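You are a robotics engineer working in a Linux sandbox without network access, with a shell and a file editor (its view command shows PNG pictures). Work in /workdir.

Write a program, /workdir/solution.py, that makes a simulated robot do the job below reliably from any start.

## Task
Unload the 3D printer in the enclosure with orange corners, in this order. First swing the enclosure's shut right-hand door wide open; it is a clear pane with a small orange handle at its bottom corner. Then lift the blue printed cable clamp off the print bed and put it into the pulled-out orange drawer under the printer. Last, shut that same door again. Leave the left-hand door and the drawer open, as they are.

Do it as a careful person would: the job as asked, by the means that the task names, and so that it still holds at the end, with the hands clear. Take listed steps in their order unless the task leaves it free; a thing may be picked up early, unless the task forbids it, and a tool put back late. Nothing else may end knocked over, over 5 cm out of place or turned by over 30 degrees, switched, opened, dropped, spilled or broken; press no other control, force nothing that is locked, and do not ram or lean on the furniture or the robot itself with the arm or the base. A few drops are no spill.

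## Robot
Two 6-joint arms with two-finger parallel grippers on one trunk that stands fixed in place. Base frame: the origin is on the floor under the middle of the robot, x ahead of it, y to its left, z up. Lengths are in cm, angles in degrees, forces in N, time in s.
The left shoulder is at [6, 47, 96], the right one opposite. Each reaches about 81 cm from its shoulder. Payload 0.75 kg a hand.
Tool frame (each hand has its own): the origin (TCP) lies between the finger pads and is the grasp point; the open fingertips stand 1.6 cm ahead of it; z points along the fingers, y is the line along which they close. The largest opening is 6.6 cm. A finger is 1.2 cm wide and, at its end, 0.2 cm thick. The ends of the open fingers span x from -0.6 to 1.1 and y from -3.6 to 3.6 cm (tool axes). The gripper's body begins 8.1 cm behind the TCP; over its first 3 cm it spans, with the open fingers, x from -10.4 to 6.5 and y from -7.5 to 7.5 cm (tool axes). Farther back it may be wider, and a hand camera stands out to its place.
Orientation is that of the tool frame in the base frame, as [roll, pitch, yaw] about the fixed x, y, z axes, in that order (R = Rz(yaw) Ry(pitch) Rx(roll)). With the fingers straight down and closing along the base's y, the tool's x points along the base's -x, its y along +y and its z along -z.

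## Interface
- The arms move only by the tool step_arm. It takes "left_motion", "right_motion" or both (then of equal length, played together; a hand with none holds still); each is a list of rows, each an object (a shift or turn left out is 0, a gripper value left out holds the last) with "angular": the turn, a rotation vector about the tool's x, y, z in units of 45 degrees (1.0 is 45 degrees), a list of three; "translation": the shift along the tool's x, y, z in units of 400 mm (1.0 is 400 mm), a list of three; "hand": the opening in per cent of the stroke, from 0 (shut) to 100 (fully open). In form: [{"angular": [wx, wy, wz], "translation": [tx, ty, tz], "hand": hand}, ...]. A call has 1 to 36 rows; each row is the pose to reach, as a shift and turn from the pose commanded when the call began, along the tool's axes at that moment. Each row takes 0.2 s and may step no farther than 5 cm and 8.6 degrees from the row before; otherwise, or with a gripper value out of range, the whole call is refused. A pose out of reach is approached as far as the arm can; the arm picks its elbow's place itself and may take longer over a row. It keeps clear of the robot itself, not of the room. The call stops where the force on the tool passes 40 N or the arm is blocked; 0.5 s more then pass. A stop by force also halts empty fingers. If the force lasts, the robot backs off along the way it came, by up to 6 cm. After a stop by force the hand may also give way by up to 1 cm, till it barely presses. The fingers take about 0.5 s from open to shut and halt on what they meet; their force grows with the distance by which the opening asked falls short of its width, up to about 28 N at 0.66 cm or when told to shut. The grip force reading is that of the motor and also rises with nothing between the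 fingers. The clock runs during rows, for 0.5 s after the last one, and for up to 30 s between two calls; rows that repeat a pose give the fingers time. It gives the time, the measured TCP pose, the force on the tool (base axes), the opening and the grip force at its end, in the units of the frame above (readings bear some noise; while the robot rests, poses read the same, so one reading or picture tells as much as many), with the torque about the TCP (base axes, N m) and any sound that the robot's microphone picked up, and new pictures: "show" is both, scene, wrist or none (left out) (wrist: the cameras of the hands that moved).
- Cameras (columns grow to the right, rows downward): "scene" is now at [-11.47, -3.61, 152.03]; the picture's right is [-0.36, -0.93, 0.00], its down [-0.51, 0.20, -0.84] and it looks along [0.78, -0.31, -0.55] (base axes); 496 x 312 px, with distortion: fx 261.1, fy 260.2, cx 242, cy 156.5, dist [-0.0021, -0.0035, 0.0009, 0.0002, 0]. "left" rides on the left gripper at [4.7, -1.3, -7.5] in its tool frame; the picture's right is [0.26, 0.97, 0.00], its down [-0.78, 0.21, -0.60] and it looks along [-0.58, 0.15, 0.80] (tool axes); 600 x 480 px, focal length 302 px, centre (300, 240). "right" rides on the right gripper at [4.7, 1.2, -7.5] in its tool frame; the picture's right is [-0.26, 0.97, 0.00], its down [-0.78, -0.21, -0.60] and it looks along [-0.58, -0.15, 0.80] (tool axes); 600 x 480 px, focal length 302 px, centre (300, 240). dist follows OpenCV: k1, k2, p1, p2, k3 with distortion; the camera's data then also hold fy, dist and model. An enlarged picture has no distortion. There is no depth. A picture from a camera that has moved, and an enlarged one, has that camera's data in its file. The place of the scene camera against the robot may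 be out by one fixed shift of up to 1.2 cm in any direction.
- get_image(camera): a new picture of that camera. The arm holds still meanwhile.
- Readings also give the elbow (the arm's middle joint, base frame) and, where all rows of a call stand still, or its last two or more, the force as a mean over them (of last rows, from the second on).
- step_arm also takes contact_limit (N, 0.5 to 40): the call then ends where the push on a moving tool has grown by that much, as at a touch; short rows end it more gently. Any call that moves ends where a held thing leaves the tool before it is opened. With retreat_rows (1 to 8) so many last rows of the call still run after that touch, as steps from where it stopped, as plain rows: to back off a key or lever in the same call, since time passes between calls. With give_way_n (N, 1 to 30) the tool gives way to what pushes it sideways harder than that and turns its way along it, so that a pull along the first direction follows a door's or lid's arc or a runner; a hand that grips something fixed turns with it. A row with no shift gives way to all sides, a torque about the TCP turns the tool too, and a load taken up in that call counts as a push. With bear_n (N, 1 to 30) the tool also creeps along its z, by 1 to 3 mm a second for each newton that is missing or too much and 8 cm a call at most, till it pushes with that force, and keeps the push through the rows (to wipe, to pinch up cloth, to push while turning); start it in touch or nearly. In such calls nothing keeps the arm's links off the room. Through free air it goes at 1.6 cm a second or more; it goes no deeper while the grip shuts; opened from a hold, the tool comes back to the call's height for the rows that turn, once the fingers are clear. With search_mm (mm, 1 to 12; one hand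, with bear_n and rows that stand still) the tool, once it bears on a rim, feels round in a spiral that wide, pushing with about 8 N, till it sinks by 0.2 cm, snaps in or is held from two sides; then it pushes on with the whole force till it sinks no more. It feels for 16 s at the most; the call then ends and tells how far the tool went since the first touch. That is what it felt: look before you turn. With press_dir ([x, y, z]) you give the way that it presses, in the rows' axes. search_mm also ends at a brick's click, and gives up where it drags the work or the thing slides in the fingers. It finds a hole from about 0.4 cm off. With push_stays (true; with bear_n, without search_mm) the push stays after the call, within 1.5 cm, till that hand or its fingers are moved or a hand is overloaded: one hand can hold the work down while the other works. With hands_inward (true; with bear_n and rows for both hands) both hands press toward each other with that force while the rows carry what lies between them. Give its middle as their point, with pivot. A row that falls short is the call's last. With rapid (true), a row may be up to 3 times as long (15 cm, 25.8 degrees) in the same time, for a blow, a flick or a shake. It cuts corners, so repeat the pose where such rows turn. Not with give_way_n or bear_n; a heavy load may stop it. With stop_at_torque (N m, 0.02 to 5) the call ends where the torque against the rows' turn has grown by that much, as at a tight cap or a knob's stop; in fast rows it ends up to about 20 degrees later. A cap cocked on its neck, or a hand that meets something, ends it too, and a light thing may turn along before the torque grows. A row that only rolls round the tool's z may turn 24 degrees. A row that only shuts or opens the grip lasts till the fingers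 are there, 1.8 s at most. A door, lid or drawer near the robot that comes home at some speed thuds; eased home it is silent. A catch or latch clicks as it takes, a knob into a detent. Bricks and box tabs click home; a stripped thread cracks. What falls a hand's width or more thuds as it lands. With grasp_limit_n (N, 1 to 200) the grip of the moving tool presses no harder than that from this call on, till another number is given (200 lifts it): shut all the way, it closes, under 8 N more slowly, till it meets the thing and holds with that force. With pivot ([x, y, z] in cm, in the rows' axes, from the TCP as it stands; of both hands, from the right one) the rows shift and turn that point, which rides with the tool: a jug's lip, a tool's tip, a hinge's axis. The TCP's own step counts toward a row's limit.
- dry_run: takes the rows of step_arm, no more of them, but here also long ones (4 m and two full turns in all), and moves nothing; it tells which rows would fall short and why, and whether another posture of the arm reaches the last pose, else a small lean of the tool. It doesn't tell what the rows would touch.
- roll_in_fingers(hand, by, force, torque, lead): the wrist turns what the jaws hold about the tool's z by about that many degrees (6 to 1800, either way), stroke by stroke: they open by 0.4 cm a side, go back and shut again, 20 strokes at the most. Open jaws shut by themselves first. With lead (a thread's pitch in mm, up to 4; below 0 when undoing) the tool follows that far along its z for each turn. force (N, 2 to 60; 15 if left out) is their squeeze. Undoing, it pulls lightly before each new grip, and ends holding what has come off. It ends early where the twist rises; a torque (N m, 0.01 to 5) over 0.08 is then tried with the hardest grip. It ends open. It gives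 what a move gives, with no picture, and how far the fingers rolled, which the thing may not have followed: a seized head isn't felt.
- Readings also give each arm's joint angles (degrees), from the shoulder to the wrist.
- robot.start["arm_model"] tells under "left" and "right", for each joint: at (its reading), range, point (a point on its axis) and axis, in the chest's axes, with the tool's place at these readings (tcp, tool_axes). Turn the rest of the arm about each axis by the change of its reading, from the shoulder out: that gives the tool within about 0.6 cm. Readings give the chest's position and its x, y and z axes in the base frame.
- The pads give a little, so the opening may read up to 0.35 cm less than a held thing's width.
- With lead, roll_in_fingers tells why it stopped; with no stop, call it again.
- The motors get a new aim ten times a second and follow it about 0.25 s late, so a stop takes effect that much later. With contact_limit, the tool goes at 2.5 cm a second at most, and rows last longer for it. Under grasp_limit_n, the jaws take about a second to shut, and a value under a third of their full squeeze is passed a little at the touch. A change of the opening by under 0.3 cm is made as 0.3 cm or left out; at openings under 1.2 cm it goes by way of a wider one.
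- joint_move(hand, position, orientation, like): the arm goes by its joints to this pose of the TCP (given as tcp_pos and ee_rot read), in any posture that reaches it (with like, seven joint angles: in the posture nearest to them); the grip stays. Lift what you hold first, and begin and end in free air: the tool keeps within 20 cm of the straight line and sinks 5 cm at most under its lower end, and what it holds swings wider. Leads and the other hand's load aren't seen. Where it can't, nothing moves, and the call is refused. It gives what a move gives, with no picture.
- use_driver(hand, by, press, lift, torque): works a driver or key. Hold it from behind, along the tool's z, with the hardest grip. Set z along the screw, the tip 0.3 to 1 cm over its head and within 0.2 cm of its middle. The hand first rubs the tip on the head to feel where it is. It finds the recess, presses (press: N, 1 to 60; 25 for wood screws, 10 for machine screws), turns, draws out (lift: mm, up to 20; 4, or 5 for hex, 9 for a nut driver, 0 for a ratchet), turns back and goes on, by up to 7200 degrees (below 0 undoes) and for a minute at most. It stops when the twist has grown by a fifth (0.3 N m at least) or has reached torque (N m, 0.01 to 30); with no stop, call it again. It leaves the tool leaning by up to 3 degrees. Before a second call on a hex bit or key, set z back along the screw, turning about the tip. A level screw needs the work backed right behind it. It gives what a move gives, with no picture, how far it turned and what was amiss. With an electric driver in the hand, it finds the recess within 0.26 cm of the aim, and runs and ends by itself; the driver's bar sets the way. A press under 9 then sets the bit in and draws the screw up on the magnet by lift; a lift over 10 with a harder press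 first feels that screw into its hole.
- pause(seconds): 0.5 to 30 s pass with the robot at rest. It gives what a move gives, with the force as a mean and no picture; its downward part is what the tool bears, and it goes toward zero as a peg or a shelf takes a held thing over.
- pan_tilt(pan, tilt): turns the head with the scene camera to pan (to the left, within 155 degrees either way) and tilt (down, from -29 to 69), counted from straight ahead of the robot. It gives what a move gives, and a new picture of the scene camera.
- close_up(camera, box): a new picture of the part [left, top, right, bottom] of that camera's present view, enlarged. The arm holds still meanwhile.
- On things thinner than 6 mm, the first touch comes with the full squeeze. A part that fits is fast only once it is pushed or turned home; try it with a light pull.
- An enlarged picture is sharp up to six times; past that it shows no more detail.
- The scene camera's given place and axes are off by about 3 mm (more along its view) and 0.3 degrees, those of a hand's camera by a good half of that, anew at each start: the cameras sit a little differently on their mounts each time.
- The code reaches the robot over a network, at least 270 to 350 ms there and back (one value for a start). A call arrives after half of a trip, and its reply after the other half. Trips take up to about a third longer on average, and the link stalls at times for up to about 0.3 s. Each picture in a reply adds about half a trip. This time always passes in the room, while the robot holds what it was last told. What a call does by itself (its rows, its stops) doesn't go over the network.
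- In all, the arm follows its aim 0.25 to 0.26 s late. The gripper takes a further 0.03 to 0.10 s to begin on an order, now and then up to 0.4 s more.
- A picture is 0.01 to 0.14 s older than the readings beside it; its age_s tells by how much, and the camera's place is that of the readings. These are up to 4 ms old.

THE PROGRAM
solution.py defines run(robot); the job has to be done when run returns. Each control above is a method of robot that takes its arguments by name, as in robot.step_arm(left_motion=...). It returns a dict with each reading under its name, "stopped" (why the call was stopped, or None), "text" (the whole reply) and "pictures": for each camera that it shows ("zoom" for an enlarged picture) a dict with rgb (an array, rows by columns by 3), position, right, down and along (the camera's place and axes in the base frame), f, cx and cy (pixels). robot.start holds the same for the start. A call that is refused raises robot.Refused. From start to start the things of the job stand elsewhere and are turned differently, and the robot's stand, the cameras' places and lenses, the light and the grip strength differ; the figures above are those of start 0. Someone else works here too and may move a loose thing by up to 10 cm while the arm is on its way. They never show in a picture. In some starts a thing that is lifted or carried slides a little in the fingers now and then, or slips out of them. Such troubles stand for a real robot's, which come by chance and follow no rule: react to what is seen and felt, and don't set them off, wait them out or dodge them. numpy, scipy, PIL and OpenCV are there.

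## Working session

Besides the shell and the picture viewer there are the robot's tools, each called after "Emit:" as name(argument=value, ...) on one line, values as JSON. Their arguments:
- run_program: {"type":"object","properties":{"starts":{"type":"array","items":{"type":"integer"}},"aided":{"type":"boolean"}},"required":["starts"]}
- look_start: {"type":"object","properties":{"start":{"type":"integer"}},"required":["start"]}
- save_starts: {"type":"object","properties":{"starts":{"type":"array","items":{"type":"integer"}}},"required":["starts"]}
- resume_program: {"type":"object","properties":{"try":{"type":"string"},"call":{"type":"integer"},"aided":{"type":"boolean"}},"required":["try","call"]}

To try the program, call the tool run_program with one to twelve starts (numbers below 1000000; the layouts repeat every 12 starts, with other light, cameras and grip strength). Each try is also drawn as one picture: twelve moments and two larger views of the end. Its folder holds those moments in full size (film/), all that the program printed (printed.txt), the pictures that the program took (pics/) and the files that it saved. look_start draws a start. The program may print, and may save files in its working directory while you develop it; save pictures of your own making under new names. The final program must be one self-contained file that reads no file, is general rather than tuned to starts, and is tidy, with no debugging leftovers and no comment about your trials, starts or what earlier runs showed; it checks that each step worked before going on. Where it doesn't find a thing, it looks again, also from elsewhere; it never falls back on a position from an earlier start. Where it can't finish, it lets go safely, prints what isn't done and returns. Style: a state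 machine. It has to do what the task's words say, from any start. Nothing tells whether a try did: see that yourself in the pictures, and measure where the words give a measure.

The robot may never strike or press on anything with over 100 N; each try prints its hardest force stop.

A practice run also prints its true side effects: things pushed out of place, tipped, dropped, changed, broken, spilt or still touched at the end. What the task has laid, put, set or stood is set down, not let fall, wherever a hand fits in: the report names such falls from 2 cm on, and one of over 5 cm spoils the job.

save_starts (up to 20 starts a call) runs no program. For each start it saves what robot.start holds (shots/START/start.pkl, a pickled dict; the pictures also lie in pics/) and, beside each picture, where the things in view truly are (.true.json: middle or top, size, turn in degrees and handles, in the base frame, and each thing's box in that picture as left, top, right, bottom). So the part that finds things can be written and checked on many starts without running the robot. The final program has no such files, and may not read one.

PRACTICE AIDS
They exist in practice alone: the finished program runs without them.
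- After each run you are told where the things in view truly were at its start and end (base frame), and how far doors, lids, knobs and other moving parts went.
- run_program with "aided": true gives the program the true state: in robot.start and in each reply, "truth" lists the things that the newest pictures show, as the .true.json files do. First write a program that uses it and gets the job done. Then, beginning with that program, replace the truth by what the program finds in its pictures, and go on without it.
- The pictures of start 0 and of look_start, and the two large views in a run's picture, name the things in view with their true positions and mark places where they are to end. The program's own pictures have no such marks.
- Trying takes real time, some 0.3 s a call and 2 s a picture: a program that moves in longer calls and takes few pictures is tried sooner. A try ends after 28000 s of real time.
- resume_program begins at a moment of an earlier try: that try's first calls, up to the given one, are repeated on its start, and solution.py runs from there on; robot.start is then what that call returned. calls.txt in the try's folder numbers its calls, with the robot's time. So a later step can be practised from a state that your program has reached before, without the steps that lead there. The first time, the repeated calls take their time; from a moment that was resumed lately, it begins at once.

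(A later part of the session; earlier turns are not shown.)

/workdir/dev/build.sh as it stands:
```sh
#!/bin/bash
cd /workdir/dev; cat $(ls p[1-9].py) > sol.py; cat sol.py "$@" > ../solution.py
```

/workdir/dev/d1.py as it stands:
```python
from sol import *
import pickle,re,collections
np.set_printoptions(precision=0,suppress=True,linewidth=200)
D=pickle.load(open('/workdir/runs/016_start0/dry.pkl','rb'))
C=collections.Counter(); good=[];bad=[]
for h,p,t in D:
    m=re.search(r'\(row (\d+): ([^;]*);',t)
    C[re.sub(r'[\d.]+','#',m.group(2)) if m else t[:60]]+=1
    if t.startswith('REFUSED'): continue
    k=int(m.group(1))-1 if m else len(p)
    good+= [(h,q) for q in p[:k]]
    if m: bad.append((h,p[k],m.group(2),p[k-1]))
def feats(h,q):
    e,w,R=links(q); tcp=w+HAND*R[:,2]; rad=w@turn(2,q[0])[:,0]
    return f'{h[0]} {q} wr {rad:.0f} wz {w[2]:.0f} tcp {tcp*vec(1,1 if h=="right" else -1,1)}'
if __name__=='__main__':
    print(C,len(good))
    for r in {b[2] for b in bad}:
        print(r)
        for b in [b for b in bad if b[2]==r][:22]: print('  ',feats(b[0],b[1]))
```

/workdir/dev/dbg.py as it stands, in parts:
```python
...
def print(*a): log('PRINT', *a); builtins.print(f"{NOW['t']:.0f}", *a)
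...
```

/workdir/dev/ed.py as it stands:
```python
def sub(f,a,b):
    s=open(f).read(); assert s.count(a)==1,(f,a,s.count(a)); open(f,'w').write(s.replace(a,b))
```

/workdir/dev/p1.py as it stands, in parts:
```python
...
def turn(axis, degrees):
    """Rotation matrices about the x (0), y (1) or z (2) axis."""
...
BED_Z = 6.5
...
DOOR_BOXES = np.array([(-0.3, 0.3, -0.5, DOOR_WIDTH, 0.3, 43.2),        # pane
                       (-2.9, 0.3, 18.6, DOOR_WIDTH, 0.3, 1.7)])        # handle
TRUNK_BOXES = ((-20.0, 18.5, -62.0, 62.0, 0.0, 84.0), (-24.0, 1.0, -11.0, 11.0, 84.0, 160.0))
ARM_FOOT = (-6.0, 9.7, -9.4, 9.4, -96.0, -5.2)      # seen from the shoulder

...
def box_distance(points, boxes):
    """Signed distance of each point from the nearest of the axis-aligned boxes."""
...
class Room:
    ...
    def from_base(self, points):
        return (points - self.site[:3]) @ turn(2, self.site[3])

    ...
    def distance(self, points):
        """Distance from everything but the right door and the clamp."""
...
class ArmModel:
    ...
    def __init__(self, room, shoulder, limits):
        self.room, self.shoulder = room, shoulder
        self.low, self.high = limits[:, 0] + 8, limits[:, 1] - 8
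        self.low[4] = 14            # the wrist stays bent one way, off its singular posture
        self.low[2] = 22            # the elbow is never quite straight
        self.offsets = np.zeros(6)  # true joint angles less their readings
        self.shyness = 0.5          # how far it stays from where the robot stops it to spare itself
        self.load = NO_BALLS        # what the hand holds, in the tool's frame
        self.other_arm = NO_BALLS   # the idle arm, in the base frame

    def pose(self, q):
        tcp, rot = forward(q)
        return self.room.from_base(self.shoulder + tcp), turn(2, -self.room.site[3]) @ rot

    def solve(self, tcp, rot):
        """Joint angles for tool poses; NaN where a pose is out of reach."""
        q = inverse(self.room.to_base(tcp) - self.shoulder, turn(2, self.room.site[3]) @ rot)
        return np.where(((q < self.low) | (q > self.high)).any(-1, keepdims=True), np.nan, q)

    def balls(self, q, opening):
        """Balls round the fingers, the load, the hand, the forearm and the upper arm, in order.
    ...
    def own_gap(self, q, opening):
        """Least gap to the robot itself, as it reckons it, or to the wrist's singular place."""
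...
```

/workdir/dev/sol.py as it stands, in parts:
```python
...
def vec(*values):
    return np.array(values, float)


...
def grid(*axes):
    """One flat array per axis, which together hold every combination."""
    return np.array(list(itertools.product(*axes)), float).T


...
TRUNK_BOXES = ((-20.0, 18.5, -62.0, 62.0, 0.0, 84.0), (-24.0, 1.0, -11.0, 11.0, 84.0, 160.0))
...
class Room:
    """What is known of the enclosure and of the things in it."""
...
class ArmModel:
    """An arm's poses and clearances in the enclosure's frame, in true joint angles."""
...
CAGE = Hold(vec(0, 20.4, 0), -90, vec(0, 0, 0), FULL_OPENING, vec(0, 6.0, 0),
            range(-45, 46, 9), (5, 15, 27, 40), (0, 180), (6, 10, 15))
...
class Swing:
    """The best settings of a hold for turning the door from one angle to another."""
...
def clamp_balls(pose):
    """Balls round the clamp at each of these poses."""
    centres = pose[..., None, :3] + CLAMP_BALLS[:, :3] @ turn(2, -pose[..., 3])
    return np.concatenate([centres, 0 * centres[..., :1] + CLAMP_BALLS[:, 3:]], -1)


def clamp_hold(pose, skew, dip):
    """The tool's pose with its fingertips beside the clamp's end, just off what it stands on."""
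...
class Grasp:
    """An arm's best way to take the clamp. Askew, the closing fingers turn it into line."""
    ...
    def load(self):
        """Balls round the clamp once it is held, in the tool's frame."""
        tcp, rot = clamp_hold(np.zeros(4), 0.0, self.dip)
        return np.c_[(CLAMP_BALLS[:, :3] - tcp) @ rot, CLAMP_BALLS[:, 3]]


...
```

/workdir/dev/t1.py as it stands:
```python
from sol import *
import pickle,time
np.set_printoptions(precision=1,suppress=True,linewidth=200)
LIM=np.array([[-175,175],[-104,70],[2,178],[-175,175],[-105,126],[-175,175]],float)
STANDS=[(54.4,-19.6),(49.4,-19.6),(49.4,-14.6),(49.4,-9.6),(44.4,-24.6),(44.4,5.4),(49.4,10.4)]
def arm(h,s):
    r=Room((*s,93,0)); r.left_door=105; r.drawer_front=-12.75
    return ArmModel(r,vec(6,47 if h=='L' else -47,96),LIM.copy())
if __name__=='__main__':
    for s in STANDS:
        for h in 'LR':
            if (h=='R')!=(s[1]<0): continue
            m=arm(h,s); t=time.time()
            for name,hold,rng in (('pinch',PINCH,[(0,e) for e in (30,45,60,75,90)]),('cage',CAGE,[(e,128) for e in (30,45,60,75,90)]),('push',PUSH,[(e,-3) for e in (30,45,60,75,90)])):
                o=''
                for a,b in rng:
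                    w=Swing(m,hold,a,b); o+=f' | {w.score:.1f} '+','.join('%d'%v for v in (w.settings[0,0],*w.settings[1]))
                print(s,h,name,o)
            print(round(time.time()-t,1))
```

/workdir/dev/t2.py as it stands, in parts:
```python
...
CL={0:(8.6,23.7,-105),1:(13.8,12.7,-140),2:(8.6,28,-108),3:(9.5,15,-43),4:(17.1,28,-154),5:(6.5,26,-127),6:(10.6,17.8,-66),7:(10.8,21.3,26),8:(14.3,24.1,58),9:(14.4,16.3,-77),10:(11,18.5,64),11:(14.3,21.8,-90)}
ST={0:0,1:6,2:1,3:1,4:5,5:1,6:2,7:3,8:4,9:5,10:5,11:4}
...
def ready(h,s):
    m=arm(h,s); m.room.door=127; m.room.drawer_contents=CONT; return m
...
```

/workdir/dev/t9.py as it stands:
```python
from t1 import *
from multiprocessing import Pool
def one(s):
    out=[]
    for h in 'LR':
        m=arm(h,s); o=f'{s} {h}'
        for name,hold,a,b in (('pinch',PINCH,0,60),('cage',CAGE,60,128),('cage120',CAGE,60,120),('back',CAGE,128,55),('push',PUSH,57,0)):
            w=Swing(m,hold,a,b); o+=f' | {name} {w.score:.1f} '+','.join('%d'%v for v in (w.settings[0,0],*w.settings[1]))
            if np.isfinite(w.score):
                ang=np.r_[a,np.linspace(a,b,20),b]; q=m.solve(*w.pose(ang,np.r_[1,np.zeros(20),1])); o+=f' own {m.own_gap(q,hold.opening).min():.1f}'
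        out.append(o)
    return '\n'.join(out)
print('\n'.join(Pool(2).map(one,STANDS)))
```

```bash
cd /workdir/dev; python - <<'E'
import json
T=json.load(open('../shots/4/pics/000_scene.true.json'))
for t in T['things']:
    if 'door' in t['name'] or 'drawer' in t['name'] or 'clamp' in t['name']: print(t)
print([k for k in T])
E
cat > t10.py <<'E'
from t1 import *
def parts(m,q,opening,door):
    c,r=m.balls(q,opening); P=m.room.from_base(c)
    g=m.room.distance(P)-r; w=box_distance(P@turn(2,door),DOOR_BOXES)-r; w[:,:10]=99
    return g.min(1),g.argmin(1),w.min(1),w.argmin(1),m.own_gap(q,opening)
for s,h in (((44.4,5.4),'L'),((44.4,-24.6),'R')):
  m=arm(h,s)
  for a,b in ((60,128),(60,120),(60,112),(80,128)):
    w=Swing(m,CAGE,a,b); ang=np.r_[a,np.linspace(a,b,6),b]; q=m.solve(*w.pose(ang,np.r_[1,np.zeros(6),1]))
    print(s,h,a,b,w.score,w.settings.tolist())
    for row in zip(ang,q,*parts(m,q,6.6,ang)): print('   %.0f %s room %.1f #%d door %.1f #%d own %.1f'%row)
E
python t10.py
```

```text
{'name': 'orange enclosure right door', 'centre': [44.4, 16.1, 114.6], 'handles': [[42.5, 26.3, 93.6]], 'moves': 'turns', 'axis': [0.0, 0.0, 1.0], 'pivot': [44.4, 5.4, 93.0], 'now': 0.0, 'shut_open': [0.0, 130.0], 'box': [140, 91, 233, 219]}
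{'name': 'blue cable clamp', 'centre': [61.5, 33.4, 100.5], 'size': [2.5, 7.0, 1.9], 'yaw': -154.0, 'tilt': 0, 'foot_top_z': [99.5, 101.4]}
{'name': 'orange tool drawer', 'centre': [40.3, 17.6, 84.0], 'handles': [[30.7, 17.7, 82.9]], 'moves': 'slides', 'axis': [-1.0, 0.0, 0.0], 'now': 13.0, 'shut_open': [0.0, 16.0], 'box': [166, 222, 223, 269]}
{'name': 'black enclosure left door', 'centre': [39.3, -26.1, 123.0], 'handles': [[28.3, -24.3, 117.4]], 'moves': 'turns', 'axis': [0.0, 0.0, -1.0], 'pivot': [49.0, -27.6, 96.9], 'now': 99.0, 'shut_open': [0.0, 130.0], 'box': [320, 38, 405, 251]}
{'name': 'black enclosure right door', 'centre': [49.0, -62.0, 123.0], 'handles': [[49.0, -50.8, 117.4]], 'moves': 'turns', 'axis': [0.0, 0.0, 1.0], 'pivot': [49.0, -71.8, 96.9], 'now': 0.0, 'shut_open': [0.0, 130.0], 'box': [383, 39, 501, 200]}
{'name': 'orange enclosure left door', 'centre': [34.1, 52.4, 114.6], 'handles': [[24.8, 56.8, 93.6]], 'moves': 'turns', 'axis': [0.0, 0.0, -1.0], 'pivot': [44.4, 49.6, 93.0], 'now': 105.0, 'shut_open': [0.0, 130.0], 'box': [-16, 90, 110, 268]}
['time_s', 'things']
(44.4, 5.4) L 60 128 0.3164103081901805 [[0.0, 27.0, 0.0, 6.0], [-45.0, 27.0, 0.0, 6.0]]
   60 [ -89.6  -19.4  146.8   83.5   50.7 -117.6] room 12.1 #30 door 7.4 #15 own 6.7
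   60 [ -76.7  -12.1  140.2   91.8   40.4 -118. ] room 10.5 #0 door 1.4 #15 own 6.7
   74 [ -84.4   -2.8  130.1   83.8   50.2 -117.5] room 11.1 #0 door 1.4 #15 own 6.7
   87 [ -87.7    7.   117.4   77.9   56.9 -115.2] room 11.6 #0 door 1.4 #15 own 3.0
   101 [ -88.2   16.9  102.8   73.1   62.3 -111.2] room 12.5 #0 door 1.5 #15 own 2.7
   114 [ -87.1   27.1   86.3   69.2   67.3 -105.7] room 13.4 #38 door 1.6 #15 own 3.5
   128 [-84.9  38.2  66.9  65.9  72.6 -98.4] room 10.6 #9 door 1.7 #15 own 4.4
   128 [-90.1  46.9  51.   63.8  80.3 -93.9] room 9.1 #5 door 6.5 #15 own 0.9
(44.4, 5.4) L 60 120 0.2237707281112672 [[-9.0, 40.0, 180.0, 10.0], [-36.0, 40.0, 180.0, 10.0]]
   60 [-79.  -29.1 137.1  48.9  40.8 110.8] room 12.9 #34 door 6.1 #19 own 6.7
   60 [-67.9 -20.  130.2  45.   31.6 120.1] room 13.4 #37 door 0.6 #19 own 6.7
   72 [-77.4 -11.7 122.7  53.1  42.6 102.8] room 13.4 #30 door 0.7 #19 own 6.7
   84 [-82.5  -1.9 112.1  54.4  51.9  94.9] room 13.4 #38 door 0.8 #19 own 6.3
   96 [-84.6   8.4  99.1  53.4  60.2  91.7] room 13.4 #38 door 0.9 #19 own 5.0
   108 [-84.8  19.2  83.4  51.7  68.3  91.5] room 13.4 #38 door 1.0 #19 own 5.0
   120 [-83.7  31.2  64.1  50.1  77.2  93.9] room 12.9 #4 door 1.1 #19 own 5.4
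   120 [-89.7  38.1  52.1  49.8  85.   94. ] room 12.6 #1 door 5.3 #19 own 1.5
(44.4, 5.4) L 60 112 0.15177072811126718 [[-9.0, 40.0, 180.0, 10.0], [-45.0, 40.0, 180.0, 10.0]]
   60 [-79.  -29.1 137.1  48.9  40.8 110.8] room 12.9 #34 door 6.1 #19 own 6.7
   60 [-67.9 -20.  130.2  45.   31.6 120.1] room 13.4 #37 door 0.6 #19 own 6.7
   70 [-75.3 -13.7 124.7  51.4  38.6 107.7] room 13.2 #30 door 0.7 #19 own 6.7
   81 [-79.9  -6.5 117.3  53.5  44.4 101.2] room 13.4 #38 door 0.8 #19 own 6.7
   91 [-82.3   1.2 108.4  53.6  49.4  98.3] room 13.4 #38 door 1.0 #19 own 6.2
   102 [-83.1   9.   98.2  52.6  53.9  97.7] room 13.4 #38 door 1.2 #19 own 5.9
   112 [-82.9  17.   86.7  51.2  58.3  98.9] room 13.4 #38 door 1.3 #19 own 6.1
   112 [-90.2  20.6  81.2  51.2  65.   95.5] room 13.4 #38 door 5.0 #19 own 1.2
(44.4, 5.4) L 80 128 0.2444103081901805 [[-9.0, 27.0, 0.0, 6.0], [-45.0, 27.0, 0.0, 6.0]]
   80 [ -98.1    2.5  123.5   73.    66.2 -119.8] room 13.4 #38 door 7.4 #15 own 1.2
   80 [ -87.4    3.8  121.9   77.9   57.9 -116.9] room 11.5 #0 door 1.4 #15 own 3.9
   90 [ -88.5   10.4  112.7   74.8   61.3 -114.8] room 11.7 #0 door 1.4 #15 own 2.3
   99 [ -88.6   17.   102.8   72.2   64.3 -111.9] room 12.3 #0 door 1.4 #15 own 2.4
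   109 [ -87.9   23.7   91.9   69.9   67.  -108.2] room 13.4 #38 door 1.5 #15 own 3.1
   118 [ -86.6   30.7   80.1   67.8   69.7 -103.7] room 13.4 #38 door 1.6 #15 own 3.7
   128 [-84.9  38.2  66.9  65.9  72.6 -98.4] room 10.6 #9 door 1.7 #15 own 4.4
   128 [-90.1  46.9  51.   63.8  80.3 -93.9] room 9.1 #5 door 6.5 #15 own 0.9
(44.4, -24.6) R 60 128 1.1110033819138203 [[-9.0, 27.0, 180.0, 15.0], [-45.0, 27.0, 180.0, 15.0]]
   60 [ 87.9  22.8  75.3 -53.6 117.7 -63.4] room 16.7 #38 door 8.3 #19 own 3.1
   60 [ 81.   17.9  83.  -55.5 110.6 -65.3] room 16.7 #38 door 2.3 #19 own 6.7
   74 [ 84.2   6.   99.7 -55.5 105.3 -62.9] room 16.7 #38 door 2.4 #19 own 5.2
   87 [ 86.2  -5.9 114.2 -56.9 100.4 -63.2] room 16.7 #38 door 2.3 #19 own 4.9
   101 [ 86.2 -18.5 126.5 -59.3  95.4 -66.6] room 16.1 #30 door 2.3 #19 own 6.7
   114 [ 82.1 -31.8 136.4 -62.5  88.2 -74.5] room 16.1 #3 door 2.4 #19 own 6.6
   128 [ 68.8 -44.5 143.1 -64.3  73.5 -88.6] room 10.6 #4 door 2.4 #19 own 3.9
   128 [ 90.4 -56.4 147.3 -62.7  96.2 -85.7] room 9.0 #0 door 7.9 #11 own 1.7
(44.4, -24.6) R 60 120 1.6409995339143955 [[-9.0, 15.0, 0.0, 10.0], [-45.0, 15.0, 0.0, 10.0]]
   60 [ 89.3  29.3  82.4 -58.6 117.5 124.8] room 16.1 #0 door 9.8 #15 own 1.9
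   60 [ 82.7  24.6  90.3 -61.4 110.6 124.5] room 14.6 #0 door 3.8 #15 own 6.3
   72 [ 85.6  15.5 104.8 -60.9 106.5 128.6] room 14.9 #0 door 3.8 #15 own 4.4
   84 [ 87.8   6.5 118.  -61.7 102.6 131.3] room 15.2 #0 door 3.8 #15 own 3.0
   96 [ 88.8  -3.  130.1 -63.7  98.6 132.3] room 15.7 #0 door 3.9 #15 own 5.9
   108 [ 87.9 -13.2 141.  -67.4  94.2 131. ] room 16.4 #30 door 4.0 #15 own 6.7
   120 [ 83.  -24.4 150.3 -73.2  87.6 126.6] room 14.4 #7 door 4.1 #15 own 6.2
   120 [102.3 -31.3 154.8 -61.8 103.1 130.5] room 12.7 #5 door 8.6 #13 own 1.9
(44.4, -24.6) R 60 112 2.041843195952618 [[-9.0, 15.0, 0.0, 6.0], [-45.0, 15.0, 0.0, 6.0]]
   60 [ 89.3  32.6  85.1 -56.2 114.3 130.3] room 12.6 #0 door 9.8 #15 own 1.9
   60 [ 82.7  28.2  92.9 -59.5 107.5 130.1] room 10.6 #0 door 3.8 #15 own 6.2
   70 [ 85.   21.2 104.8 -58.9 104.4 134.2] room 11.0 #0 door 3.8 #15 own 4.8
   81 [ 86.8  14.4 115.9 -59.1 101.2 137.4] room 11.4 #0 door 3.8 #15 own 3.4
   91 [ 87.8   7.5 126.3 -60.2  98.  139.7] room 11.7 #0 door 3.9 #15 own 4.1
   102 [ 87.6   0.5 136.1 -62.4  94.6 140.9] room 12.7 #0 door 4.0 #15 own 6.7
   112 [ 85.6  -6.9 145.  -66.3  90.7 140.7] room 14.0 #1 door 4.1 #15 own 6.7
   112 [100.8 -10.3 148.7 -54.4  99.4 146. ] room 16.6 #5 door 8.6 #13 own 3.0
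(44.4, -24.6) R 80 128 1.1830033819138204 [[0.0, 27.0, 180.0, 15.0], [-45.0, 27.0, 180.0, 15.0]]
   80 [ 99.7  -7.4 115.8 -57.9  98.1 -64.5] room 16.7 #38 door 8.2 #19 own 2.3
   80 [ 88.4 -10.1 118.6 -61.8  88.9 -69.8] room 16.7 #38 door 2.3 #19 own 5.5
   90 [ 89.  -16.9 125.1 -61.8  89.  -70. ] room 16.0 #30 door 2.3 #19 own 6.7
   99 [ 88.2 -24.1 131.1 -62.2  88.4 -71.8] room 15.9 #31 door 2.4 #19 own 6.7
   109 [ 85.4 -31.5 136.2 -63.   86.5 -75.3] room 16.2 #34 door 2.3 #19 own 6.7
   118 [ 79.4 -38.6 140.3 -63.9  82.1 -80.8] room 14.1 #4 door 2.4 #19 own 5.2
   128 [ 68.8 -44.5 143.1 -64.3  73.5 -88.6] room 10.6 #4 door 2.4 #19 own 3.9
   128 [ 90.4 -56.4 147.3 -62.7  96.2 -85.7] room 9.0 #0 door 7.9 #11 own 1.7
```

```bash
cd /workdir/dev; cat > d4.py <<'E'
from d1 import *
from t1 import LIM
import sol
from scipy.optimize import minimize
np.set_printoptions(precision=1,suppress=True,linewidth=200)
room=Room((300,0,93,0))
M={h:ArmModel(room,vec(6,47 if h=='left' else -47,96),LIM.copy()) for h in ('left','right')}
B=[b for b in bad if 'body' in b[2]]
sol.TRUNK_BOXES=sol.TRUNK_BOXES[:1]
def pts(items):
    P=[]
    for h in M:
        q=np.array([i[1] for i in items if i[0]==h]); c,r=M[h].balls(q,6.6)
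        if h=='left': c=c*vec(1,-1,1)
        P.append((q,c,M[h].own_gap(q,6.6)))
    return [np.concatenate(a) for a in zip(*P)],r
(gq,gc,gg),R=pts(good); (bq,bc,bg),_=pts(B)
k=bg>0.6; print(k.sum())
for q,c,g in zip(bq[k],bc[k],bg[k]):
    d=box_distance(c,[(-24,-6,-9,9,84,160)])-R; j=d.argmin(); print(q.round(0),'own %.1f'%g,'trunk %.1f'%d[j],j,c[j],R[j])
G=gc[(np.abs(gq[:,0])>70)]; Bc=bc[k]
def gaps(p,c): return (box_distance(c,[(-24,p[0],-p[1],p[1],84,p[2])])-R).min(1)
def cost(p): return 8*np.log1p(np.exp(3*gaps(p,Bc))).clip(0,8).sum()+np.log1p(np.exp(-3*gaps(p,G))).clip(0,6).sum()
for p0 in ([0,9,150],[-2,12,120]):
    r=minimize(cost,p0,method='Powell',options=dict(maxfev=400,xtol=.05,ftol=1e-3)); print(r.x,r.fun,gaps(r.x,Bc),np.sort(gaps(r.x,G))[:20])
E
python d4.py
```

```text
17
[-111.    8.   88.  -14.   60.   43.] own 6.7 trunk -8.8 15 [-17.9  -3.1 117.3] 2.9
[-108.  -33.  156.  -25.   66. -101.] own 1.0 trunk 20.2 10 [ -1.7 -31.1  96. ] 2.4
[-113.   -7.   85. -113.   26.  121.] own 6.7 trunk -6.8 1 [-17.6  -3.  140.5] 0.8
[-106.   11.  102.  -71.   63.   79.] own 6.7 trunk -8.0 14 [-13.3  -3.4 105.9] 2.4
[-111.    6.  170.  -89.  112.   42.] own 1.8 trunk 23.6 15 [-10.4 -35.5  93.5] 2.9
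[-106.   -1.  106.  -72.   25.   60.] own 6.7 trunk -7.7 1 [-12.9   1.7 109.8] 0.8
[-121.  -24.  147.  -29.   97.  -99.] own 2.4 trunk 18.5 20 [ -3.5 -31.  109.5] 3.6
[-116.   17.   71.   50.   74.   38.] own 6.7 trunk -9.7 15 [-15.4   2.2 115.2] 2.9
[-95.   8.  98. -95.  54.  63.] own 6.7 trunk -8.5 6 [-16.3  -0.7 116.9] 0.8
[115.  22.  76.  -6.  75. 124.] own 6.7 trunk -9.3 13 [-12.5  -0.4 106.6] 2.8
[112.   5.  90.  62.  58.  64.] own 6.7 trunk -6.6 14 [-19.3  -4.8 121. ] 2.4
[109.   0.  94.  36.  45. 109.] own 6.7 trunk -9.6 2 [-15.1  -0.6 114. ] 1.2
[110.   7.  92.  23.  40.  76.] own 6.7 trunk -10.3 14 [-13.9  -0.  116.2] 2.4
[112.   8.  87.  62.  68.  17.] own 6.7 trunk -10.1 15 [-16.4  -1.8 117. ] 2.9
[105.  24.  82.  20.  58.  27.] own 6.7 trunk -9.7 14 [-15.3   1.7 104.8] 2.4
[110.  12.  72.  16.  76.  79.] own 6.7 trunk -10.9 14 [-14.7  -0.5 119.7] 2.4
[122.  39.  95.  94.  78.  39.] own 3.6 trunk -3.9 20 [-17.9  -8.7  94.9] 3.6
[-17.6   3.5 150. ] 277.3503792619519 [-3.1 29.5 -1.6 -1.3 29.9 -2.2 27.3 -0.7 -0.2 -1.7 -1.1 -0.3 -0.9 -1.7 -0.3 -0.5  1.6] [-1.4 -1.  -0.9 -0.8 -0.7 -0.5 -0.5 -0.4 -0.3 -0.2 -0.2 -0.2 -0.1 -0.1  0.   0.1  0.1  0.1  0.1  0.2]
[-90.1  12.  120. ] 1088.0 [69.3 84.7 68.7 65.3 79.4 70.2 83.  71.7 72.2 70.7 61.7 69.5 70.8 60.3 72.1 71.2 50.7] [50.9 51.2 51.4 51.8 52.2 52.6 53.  53.5 54.1 54.7 55.3 56.  56.7 56.8 57.5 57.6 58.2 58.3 59.1 59.1]/workdir/dev/d4.py:23: RuntimeWarning: overflow encountered in exp
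  def cost(p): return 8*np.log1p(np.exp(3*gaps(p,Bc))).clip(0,8).sum()+np.log1p(np.exp(-3*gaps(p,G))).clip(0,6).sum()
```

```bash
cd /workdir/dev; python - <<'E'
from ed import sub
sub('p1.py',"(-24.0, 1.0, -11.0, 11.0, 84.0, 160.0))","(-24.0, -7.0, -9.0, 9.0, 84.0, 160.0))")
sub('p1.py',"ARM_FOOT = (-6.0, 9.7,","ARM_FOOT = (-12.0, 9.7,")
sub('p1.py',"""        self.low[4] = 14 ""","""        self.low[0], self.high[0] = -105, 105
        self.low[4] = 14 """)
E
./build.sh dbg.py; python t9.py | grep -v "push -inf"; cat > t11.py <<'E'
from t2 import *
from multiprocessing import Pool
rng=np.random.default_rng(0)
def one(a):
    n,c=a; s=STANDS[ST[n]]; best=None
    for h in 'LR':
        m=ready(h,s); m.room.clamp_balls=clamp_balls(c); g=Grasp(m,c)
        if best is None or g.score>best[1].score: best=(h,g)
    h,g=best
    return n,c,h,g.score,g.gap,g.skew,g.dip
jobs=[]
for n,(x,y,yaw) in CL.items():
    jobs.append((n,vec(x,y,BED_Z,yaw+90)))
    while sum(j[0]==n for j in jobs)<25:
        a=rng.uniform(0,6.28); d=rng.uniform(3,10); c=vec(x+d*np.cos(a),y+d*np.sin(a),BED_Z,yaw+90+rng.uniform(-25,25))
        if 6.5<c[0]<27 and 9<c[1]<30: jobs.append((n,c))
R=Pool(2).map(one,jobs)
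for n in CL:
    r=[x for x in R if x[0]==n]; print(n,'first',r[0][2],'%.1f gap %.1f skew %d dip %d'%r[0][3:],'| fails',sum(not np.isfinite(x[3]) for x in r),[x[1][[0,1,3]].round().astype(int).tolist() for x in r if not np.isfinite(x[3])][:8])
E
time python t11.py
```

```text
(54.4, -19.6) R | pinch 1.5 0,-20,22,-90,0 own 6.7 | cage 2.2 0,-36,15,0,6 own 4.2 | cage120 2.3 0,-18,15,0,10 own 3.6 | back 2.1 -36,9,5,0,6 own 4.0 | push 2.3 -30,0,15,-90,4 own 6.7
(49.4, -19.6) R | pinch 1.8 -10,-20,22,-90,0 own 6.3 | cage 2.2 0,-36,5,0,6 own 2.9 | cage120 2.2 0,-36,5,0,6 own 5.6 | back 2.2 -36,0,5,0,6 own 2.9 | push 2.3 -15,0,15,-90,4 own 6.7
(49.4, -14.6) L | pinch -inf -30,-30,14,-90,0 | cage -inf -45,-45,5,0,6 | cage120 -inf -45,-45,5,0,6 | back -inf -45,-45,5,0,6 | push 1.5 -45,0,15,0,4 own 6.7
(49.4, -14.6) R | pinch 1.4 10,-10,22,-90,0 own 6.7 | cage 2.2 9,-27,15,0,6 own 4.0 | cage120 2.3 9,-9,15,0,10 own 3.8 | back 2.1 -18,18,5,0,15 own 2.6 | push 2.3 -30,0,15,-90,4 own 6.7
(49.4, -9.6) L | pinch -inf -30,-30,14,-90,0 | cage -inf -45,-45,5,0,6 | cage120 -inf -45,-45,5,0,6 | back -inf -45,-45,5,0,6 | push 2.1 -45,0,15,-90,4 own 6.7
(49.4, -9.6) R | pinch 1.3 20,-10,22,-90,0 own 6.7 | cage 2.1 18,-27,5,0,6 own 6.3 | cage120 2.3 27,0,5,0,10 own 4.8 | back 2.1 -18,27,5,0,6 own 4.9 | push 2.3 -15,15,15,-90,4 own 6.7
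(44.4, -24.6) R | pinch 2.2 -20,-20,22,90,0 own 5.0 | cage 1.2 0,-45,27,180,15 own 1.7 | cage120 1.7 0,-45,15,0,10 own 1.9 | back 1.2 -45,0,27,180,15 own 1.7 | push 2.4 -15,0,15,-90,4 own 5.6
(44.4, 5.4) L | pinch 1.9 0,-10,22,-90,0 own 5.6 | cage 2.1 0,-45,5,0,6 own 6.7 | cage120 2.3 0,-27,5,0,6 own 5.1 | back 2.1 -45,0,5,0,6 own 5.0 | push 2.4 -15,0,15,-90,4 own 6.7
(49.4, 10.4) L | pinch 1.9 10,0,22,-90,0 own 6.7 | cage 2.2 0,-36,15,0,15 own 4.6 | cage120 2.3 0,-27,15,0,15 own 4.6 | back 2.1 -36,9,5,0,6 own 4.2 | push 2.5 0,0,27,-90,4 own 6.7
0 first L 1.4 gap 1.8 skew 0 dip 40 | fails 10 [[17, 25, 6], [17, 20, -40], [16, 23, -7], [16, 28, -1], [14, 28, 6], [14, 22, -2], [17, 19, -39], [16, 26, -9]]
1 first L 1.8 gap 2.1 skew 0 dip 56 | fails 0 []
2 first L 0.4 gap 1.8 skew 20 dip 24 | fails 5 [[15, 27, -5], [16, 25, -2], [14, 24, -41], [16, 23, -34], [13, 28, -1]]
3 first R 1.0 gap 1.9 skew -24 dip 52 | fails 2 [[19, 13, 70], [7, 11, 69]]
4 first L 1.4 gap 1.7 skew 0 dip 68 | fails 0 []
5 first L 0.3 gap 1.9 skew 28 dip 28 | fails 5 [[15, 23, -56], [16, 28, -21], [16, 25, -48], [13, 30, -26], [14, 26, -47]]
6 first R 1.2 gap 2.1 skew 0 dip 36 | fails 4 [[18, 12, 26], [17, 15, 45], [20, 21, 25], [17, 15, 10]]
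7 first L 0.4 gap 1.8 skew 48 dip 56 | fails 6 [[9, 30, 105], [16, 24, 99], [15, 23, 94], [17, 23, 100], [19, 26, 98], [19, 27, 124]]
8 first R -0.0 gap 2.0 skew 48 dip 40 | fails 3 [[11, 30, 128], [17, 30, 141], [22, 29, 171]]
9 first L 1.8 gap 2.1 skew 0 dip 56 | fails 0 []
10 first L 1.8 gap 2.1 skew 0 dip 56 | fails 0 []
11 first R 1.3 gap 2.1 skew 4 dip 40 | fails 0 []
real	0m2.177s
user	0m3.934s
sys	0m0.084s
```

```bash
cd /workdir/dev; cat > t12.py <<'E'
from t2 import *
import sol
def parts(m,q,opening):
    c,r=m.balls(q,opening); P=m.room.from_base(c)
    g=np.minimum(m.room.distance(P),box_distance(P@turn(2,127),DOOR_BOXES))-r; g[:,:10]+=np.tile(vec(1.5, 1.3, 1.2, 0.8, 0.4), 2)
    return g,P
for n,cs in ((0,[[17, 25, 6], [17, 20, -40], [16, 23, -7], [14, 28, 6], [14, 22, -2]]),(2,[[15, 27, -5],[14, 24, -41],[13,28,-1]]),(3,[[19,13,70],[7,11,69]]),(5,[[15,23,-56],[13,30,-26]]),(6,[[18,12,26],[17,15,45]]),(7,[[9,30,105],[16,24,99],[19,27,124]]),(8,[[11,30,128],[22,29,171]])):
  for x,y,yaw in cs:
    o=f'{n} {x},{y},{yaw}'
    for h in 'LR':
        m=ready(h,STANDS[ST[n]]); c=vec(x,y,BED_Z,yaw)
        flip, skew, dip = grid((0, 180), range(-48, 49, 4), range(10, 81, 2))
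        tcp, rot = clamp_hold(c + np.outer(flip, vec(0, 0, 0, 1)), skew, dip); q=m.solve(tcp,rot); ok=~np.isnan(q[:,0])
        if not ok.any(): o+=f' | {h} unreachable'; continue
        g,P=parts(m,q[ok],5.5); k=g.min(1).argmax(); j=g[k].argmin()
        o+=f' | {h} maxdip {dip[ok].max():.0f} best gap {g[k,j]:.1f} ball {j} at {P[k,j]} skew {skew[ok][k]:.0f} dip {dip[ok][k]:.0f} q {q[ok][k].round()}'
    print(o)
E
python t12.py
```

```text
0 17,25,6 | L maxdip 30 best gap -1.1 ball 29 at [-24.2  46.7  14.7] skew -20 dip 24 q [-39.  57.  30.  40.  37. -45.] | R unreachable
0 17,20,-40 | L maxdip 20 best gap -2.0 ball 29 at [-23.1  46.9  12.8] skew 12 dip 20 q [-38.  60.  25.  21.  27. -22.] | R unreachable
0 16,23,-7 | L maxdip 30 best gap -0.9 ball 29 at [-24.4  46.6  14.9] skew -12 dip 26 q [-40.  56.  29.  32.  37. -36.] | R unreachable
0 14,28,6 | L maxdip 44 best gap 0.5 ball 19 at [ 1.5 26.1  8.1] skew -4 dip 30 q [-43.  55.  28.  47.  56. -57.] | R unreachable
0 14,22,-2 | L maxdip 34 best gap 0.3 ball 19 at [ 1.4 23.4  7.7] skew -12 dip 28 q [-43.  59.  23.  37.  46. -42.] | R maxdip 22 best gap 0.1 ball 19 at [ 2.7 17.1  6.6] skew 36 dip 22 q [ 41.  60.  24. -13.  29.  14.]
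2 15,27,-5 | L maxdip 52 best gap -0.3 ball 30 at [-24.9  45.9  15.8] skew 16 dip 28 q [-48.  54.  32.  57.  65. -71.] | R maxdip 20 best gap -1.0 ball 19 at [ 3.9 22.1  5.8] skew 40 dip 18 q [ 47.  60.  27. -28.  24.  30.]
2 14,24,-41 | L maxdip 50 best gap 0.1 ball 30 at [-24.8  45.2  14.5] skew 48 dip 30 q [-49.  57.  26.  52.  66. -64.] | R unreachable
2 13,28,-1 | L maxdip 58 best gap 0.5 ball 19 at [ 1.5 23.2  8.1] skew 20 dip 30 q [-50.  58.  24.  56.  77. -72.] | R maxdip 24 best gap -0.0 ball 19 at [ 1.2 24.3  5.8] skew 28 dip 18 q [ 51.  61.  24. -46.  33.  49.]
3 19,13,70 | L unreachable | R maxdip 40 best gap -1.3 ball 28 at [-18.6  -9.5  20.2] skew -48 dip 24 q [ 36.  42.  57. -40.  20.  44.]
3 7,11,69 | L maxdip 34 best gap -3.1 ball 29 at [-21.5  47.4  18.6] skew 48 dip 24 q [-41.  48.  47. -45.  29.  50.] | R maxdip 70 best gap 0.4 ball 10 at [ 4.4  2.8 16.4] skew -48 dip 64 q [39. 39. 44. -8. 73. 19.]
5 15,23,-56 | L maxdip 46 best gap -1.0 ball 19 at [ 3.4 24.4  5.8] skew 48 dip 18 q [-46.  44.  57.  75.  38. -85.] | R unreachable
5 13,30,-26 | L maxdip 62 best gap -0.0 ball 29 at [-25.6  46.7  21.5] skew 36 dip 20 q [-48.  40.  64.  75.  56. -93.] | R unreachable
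6 18,12,26 | L maxdip 14 best gap -2.8 ball 19 at [ 6.4 14.   5.1] skew -48 dip 14 q [-46.  61.  28.  57.  28. -59.] | R maxdip 38 best gap -0.6 ball 19 at [ 5.5 11.5  7.3] skew -20 dip 26 q [ 46.  59.  25. -48.  51.  55.]
6 17,15,45 | L unreachable | R maxdip 34 best gap -0.6 ball 19 at [ 5.  12.8  7.3] skew -32 dip 26 q [ 46.  59.  24. -43.  46.  48.]
7 9,30,105 | L maxdip 80 best gap -0.8 ball 27 at [-24.1  47.5  27.8] skew 48 dip 38 q [-25.  14.  96.  -4.  19.   5.] | R unreachable
7 16,24,99 | L maxdip 58 best gap -1.7 ball 30 at [-21.3  45.5  21. ] skew 48 dip 54 q [-27.  43.  40.  -4.  62.   7.] | R unreachable
7 19,27,124 | L maxdip 56 best gap -0.1 ball 30 at [-25.1  45.7  25. ] skew 48 dip 30 q [-31.  33.  70.  47.  27. -55.] | R unreachable
8 11,30,128 | L maxdip 68 best gap -2.8 ball 28 at [-23.1  50.1  22.5] skew 48 dip 10 q [ -55.   32.   85.  100.   51. -117.] | R maxdip 32 best gap -1.2 ball 30 at [-15.4  -6.   14.7] skew -48 dip 32 q [ 35.  56.  25.  44.  59. -54.]
8 22,29,171 | L maxdip 42 best gap -3.0 ball 22 at [ 2.6 43.9 20.2] skew -32 dip 36 q [-34.  45.  44.  -9.  37.  11.] | R maxdip 22 best gap -1.3 ball 19 at [10.9 24.1  6.6] skew 44 dip 22 q [ 43.  60.  24. -16.  29.  17.]
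```

```bash
cd /workdir/dev; ./build.sh dbg.py
```

```text
(no output)
```

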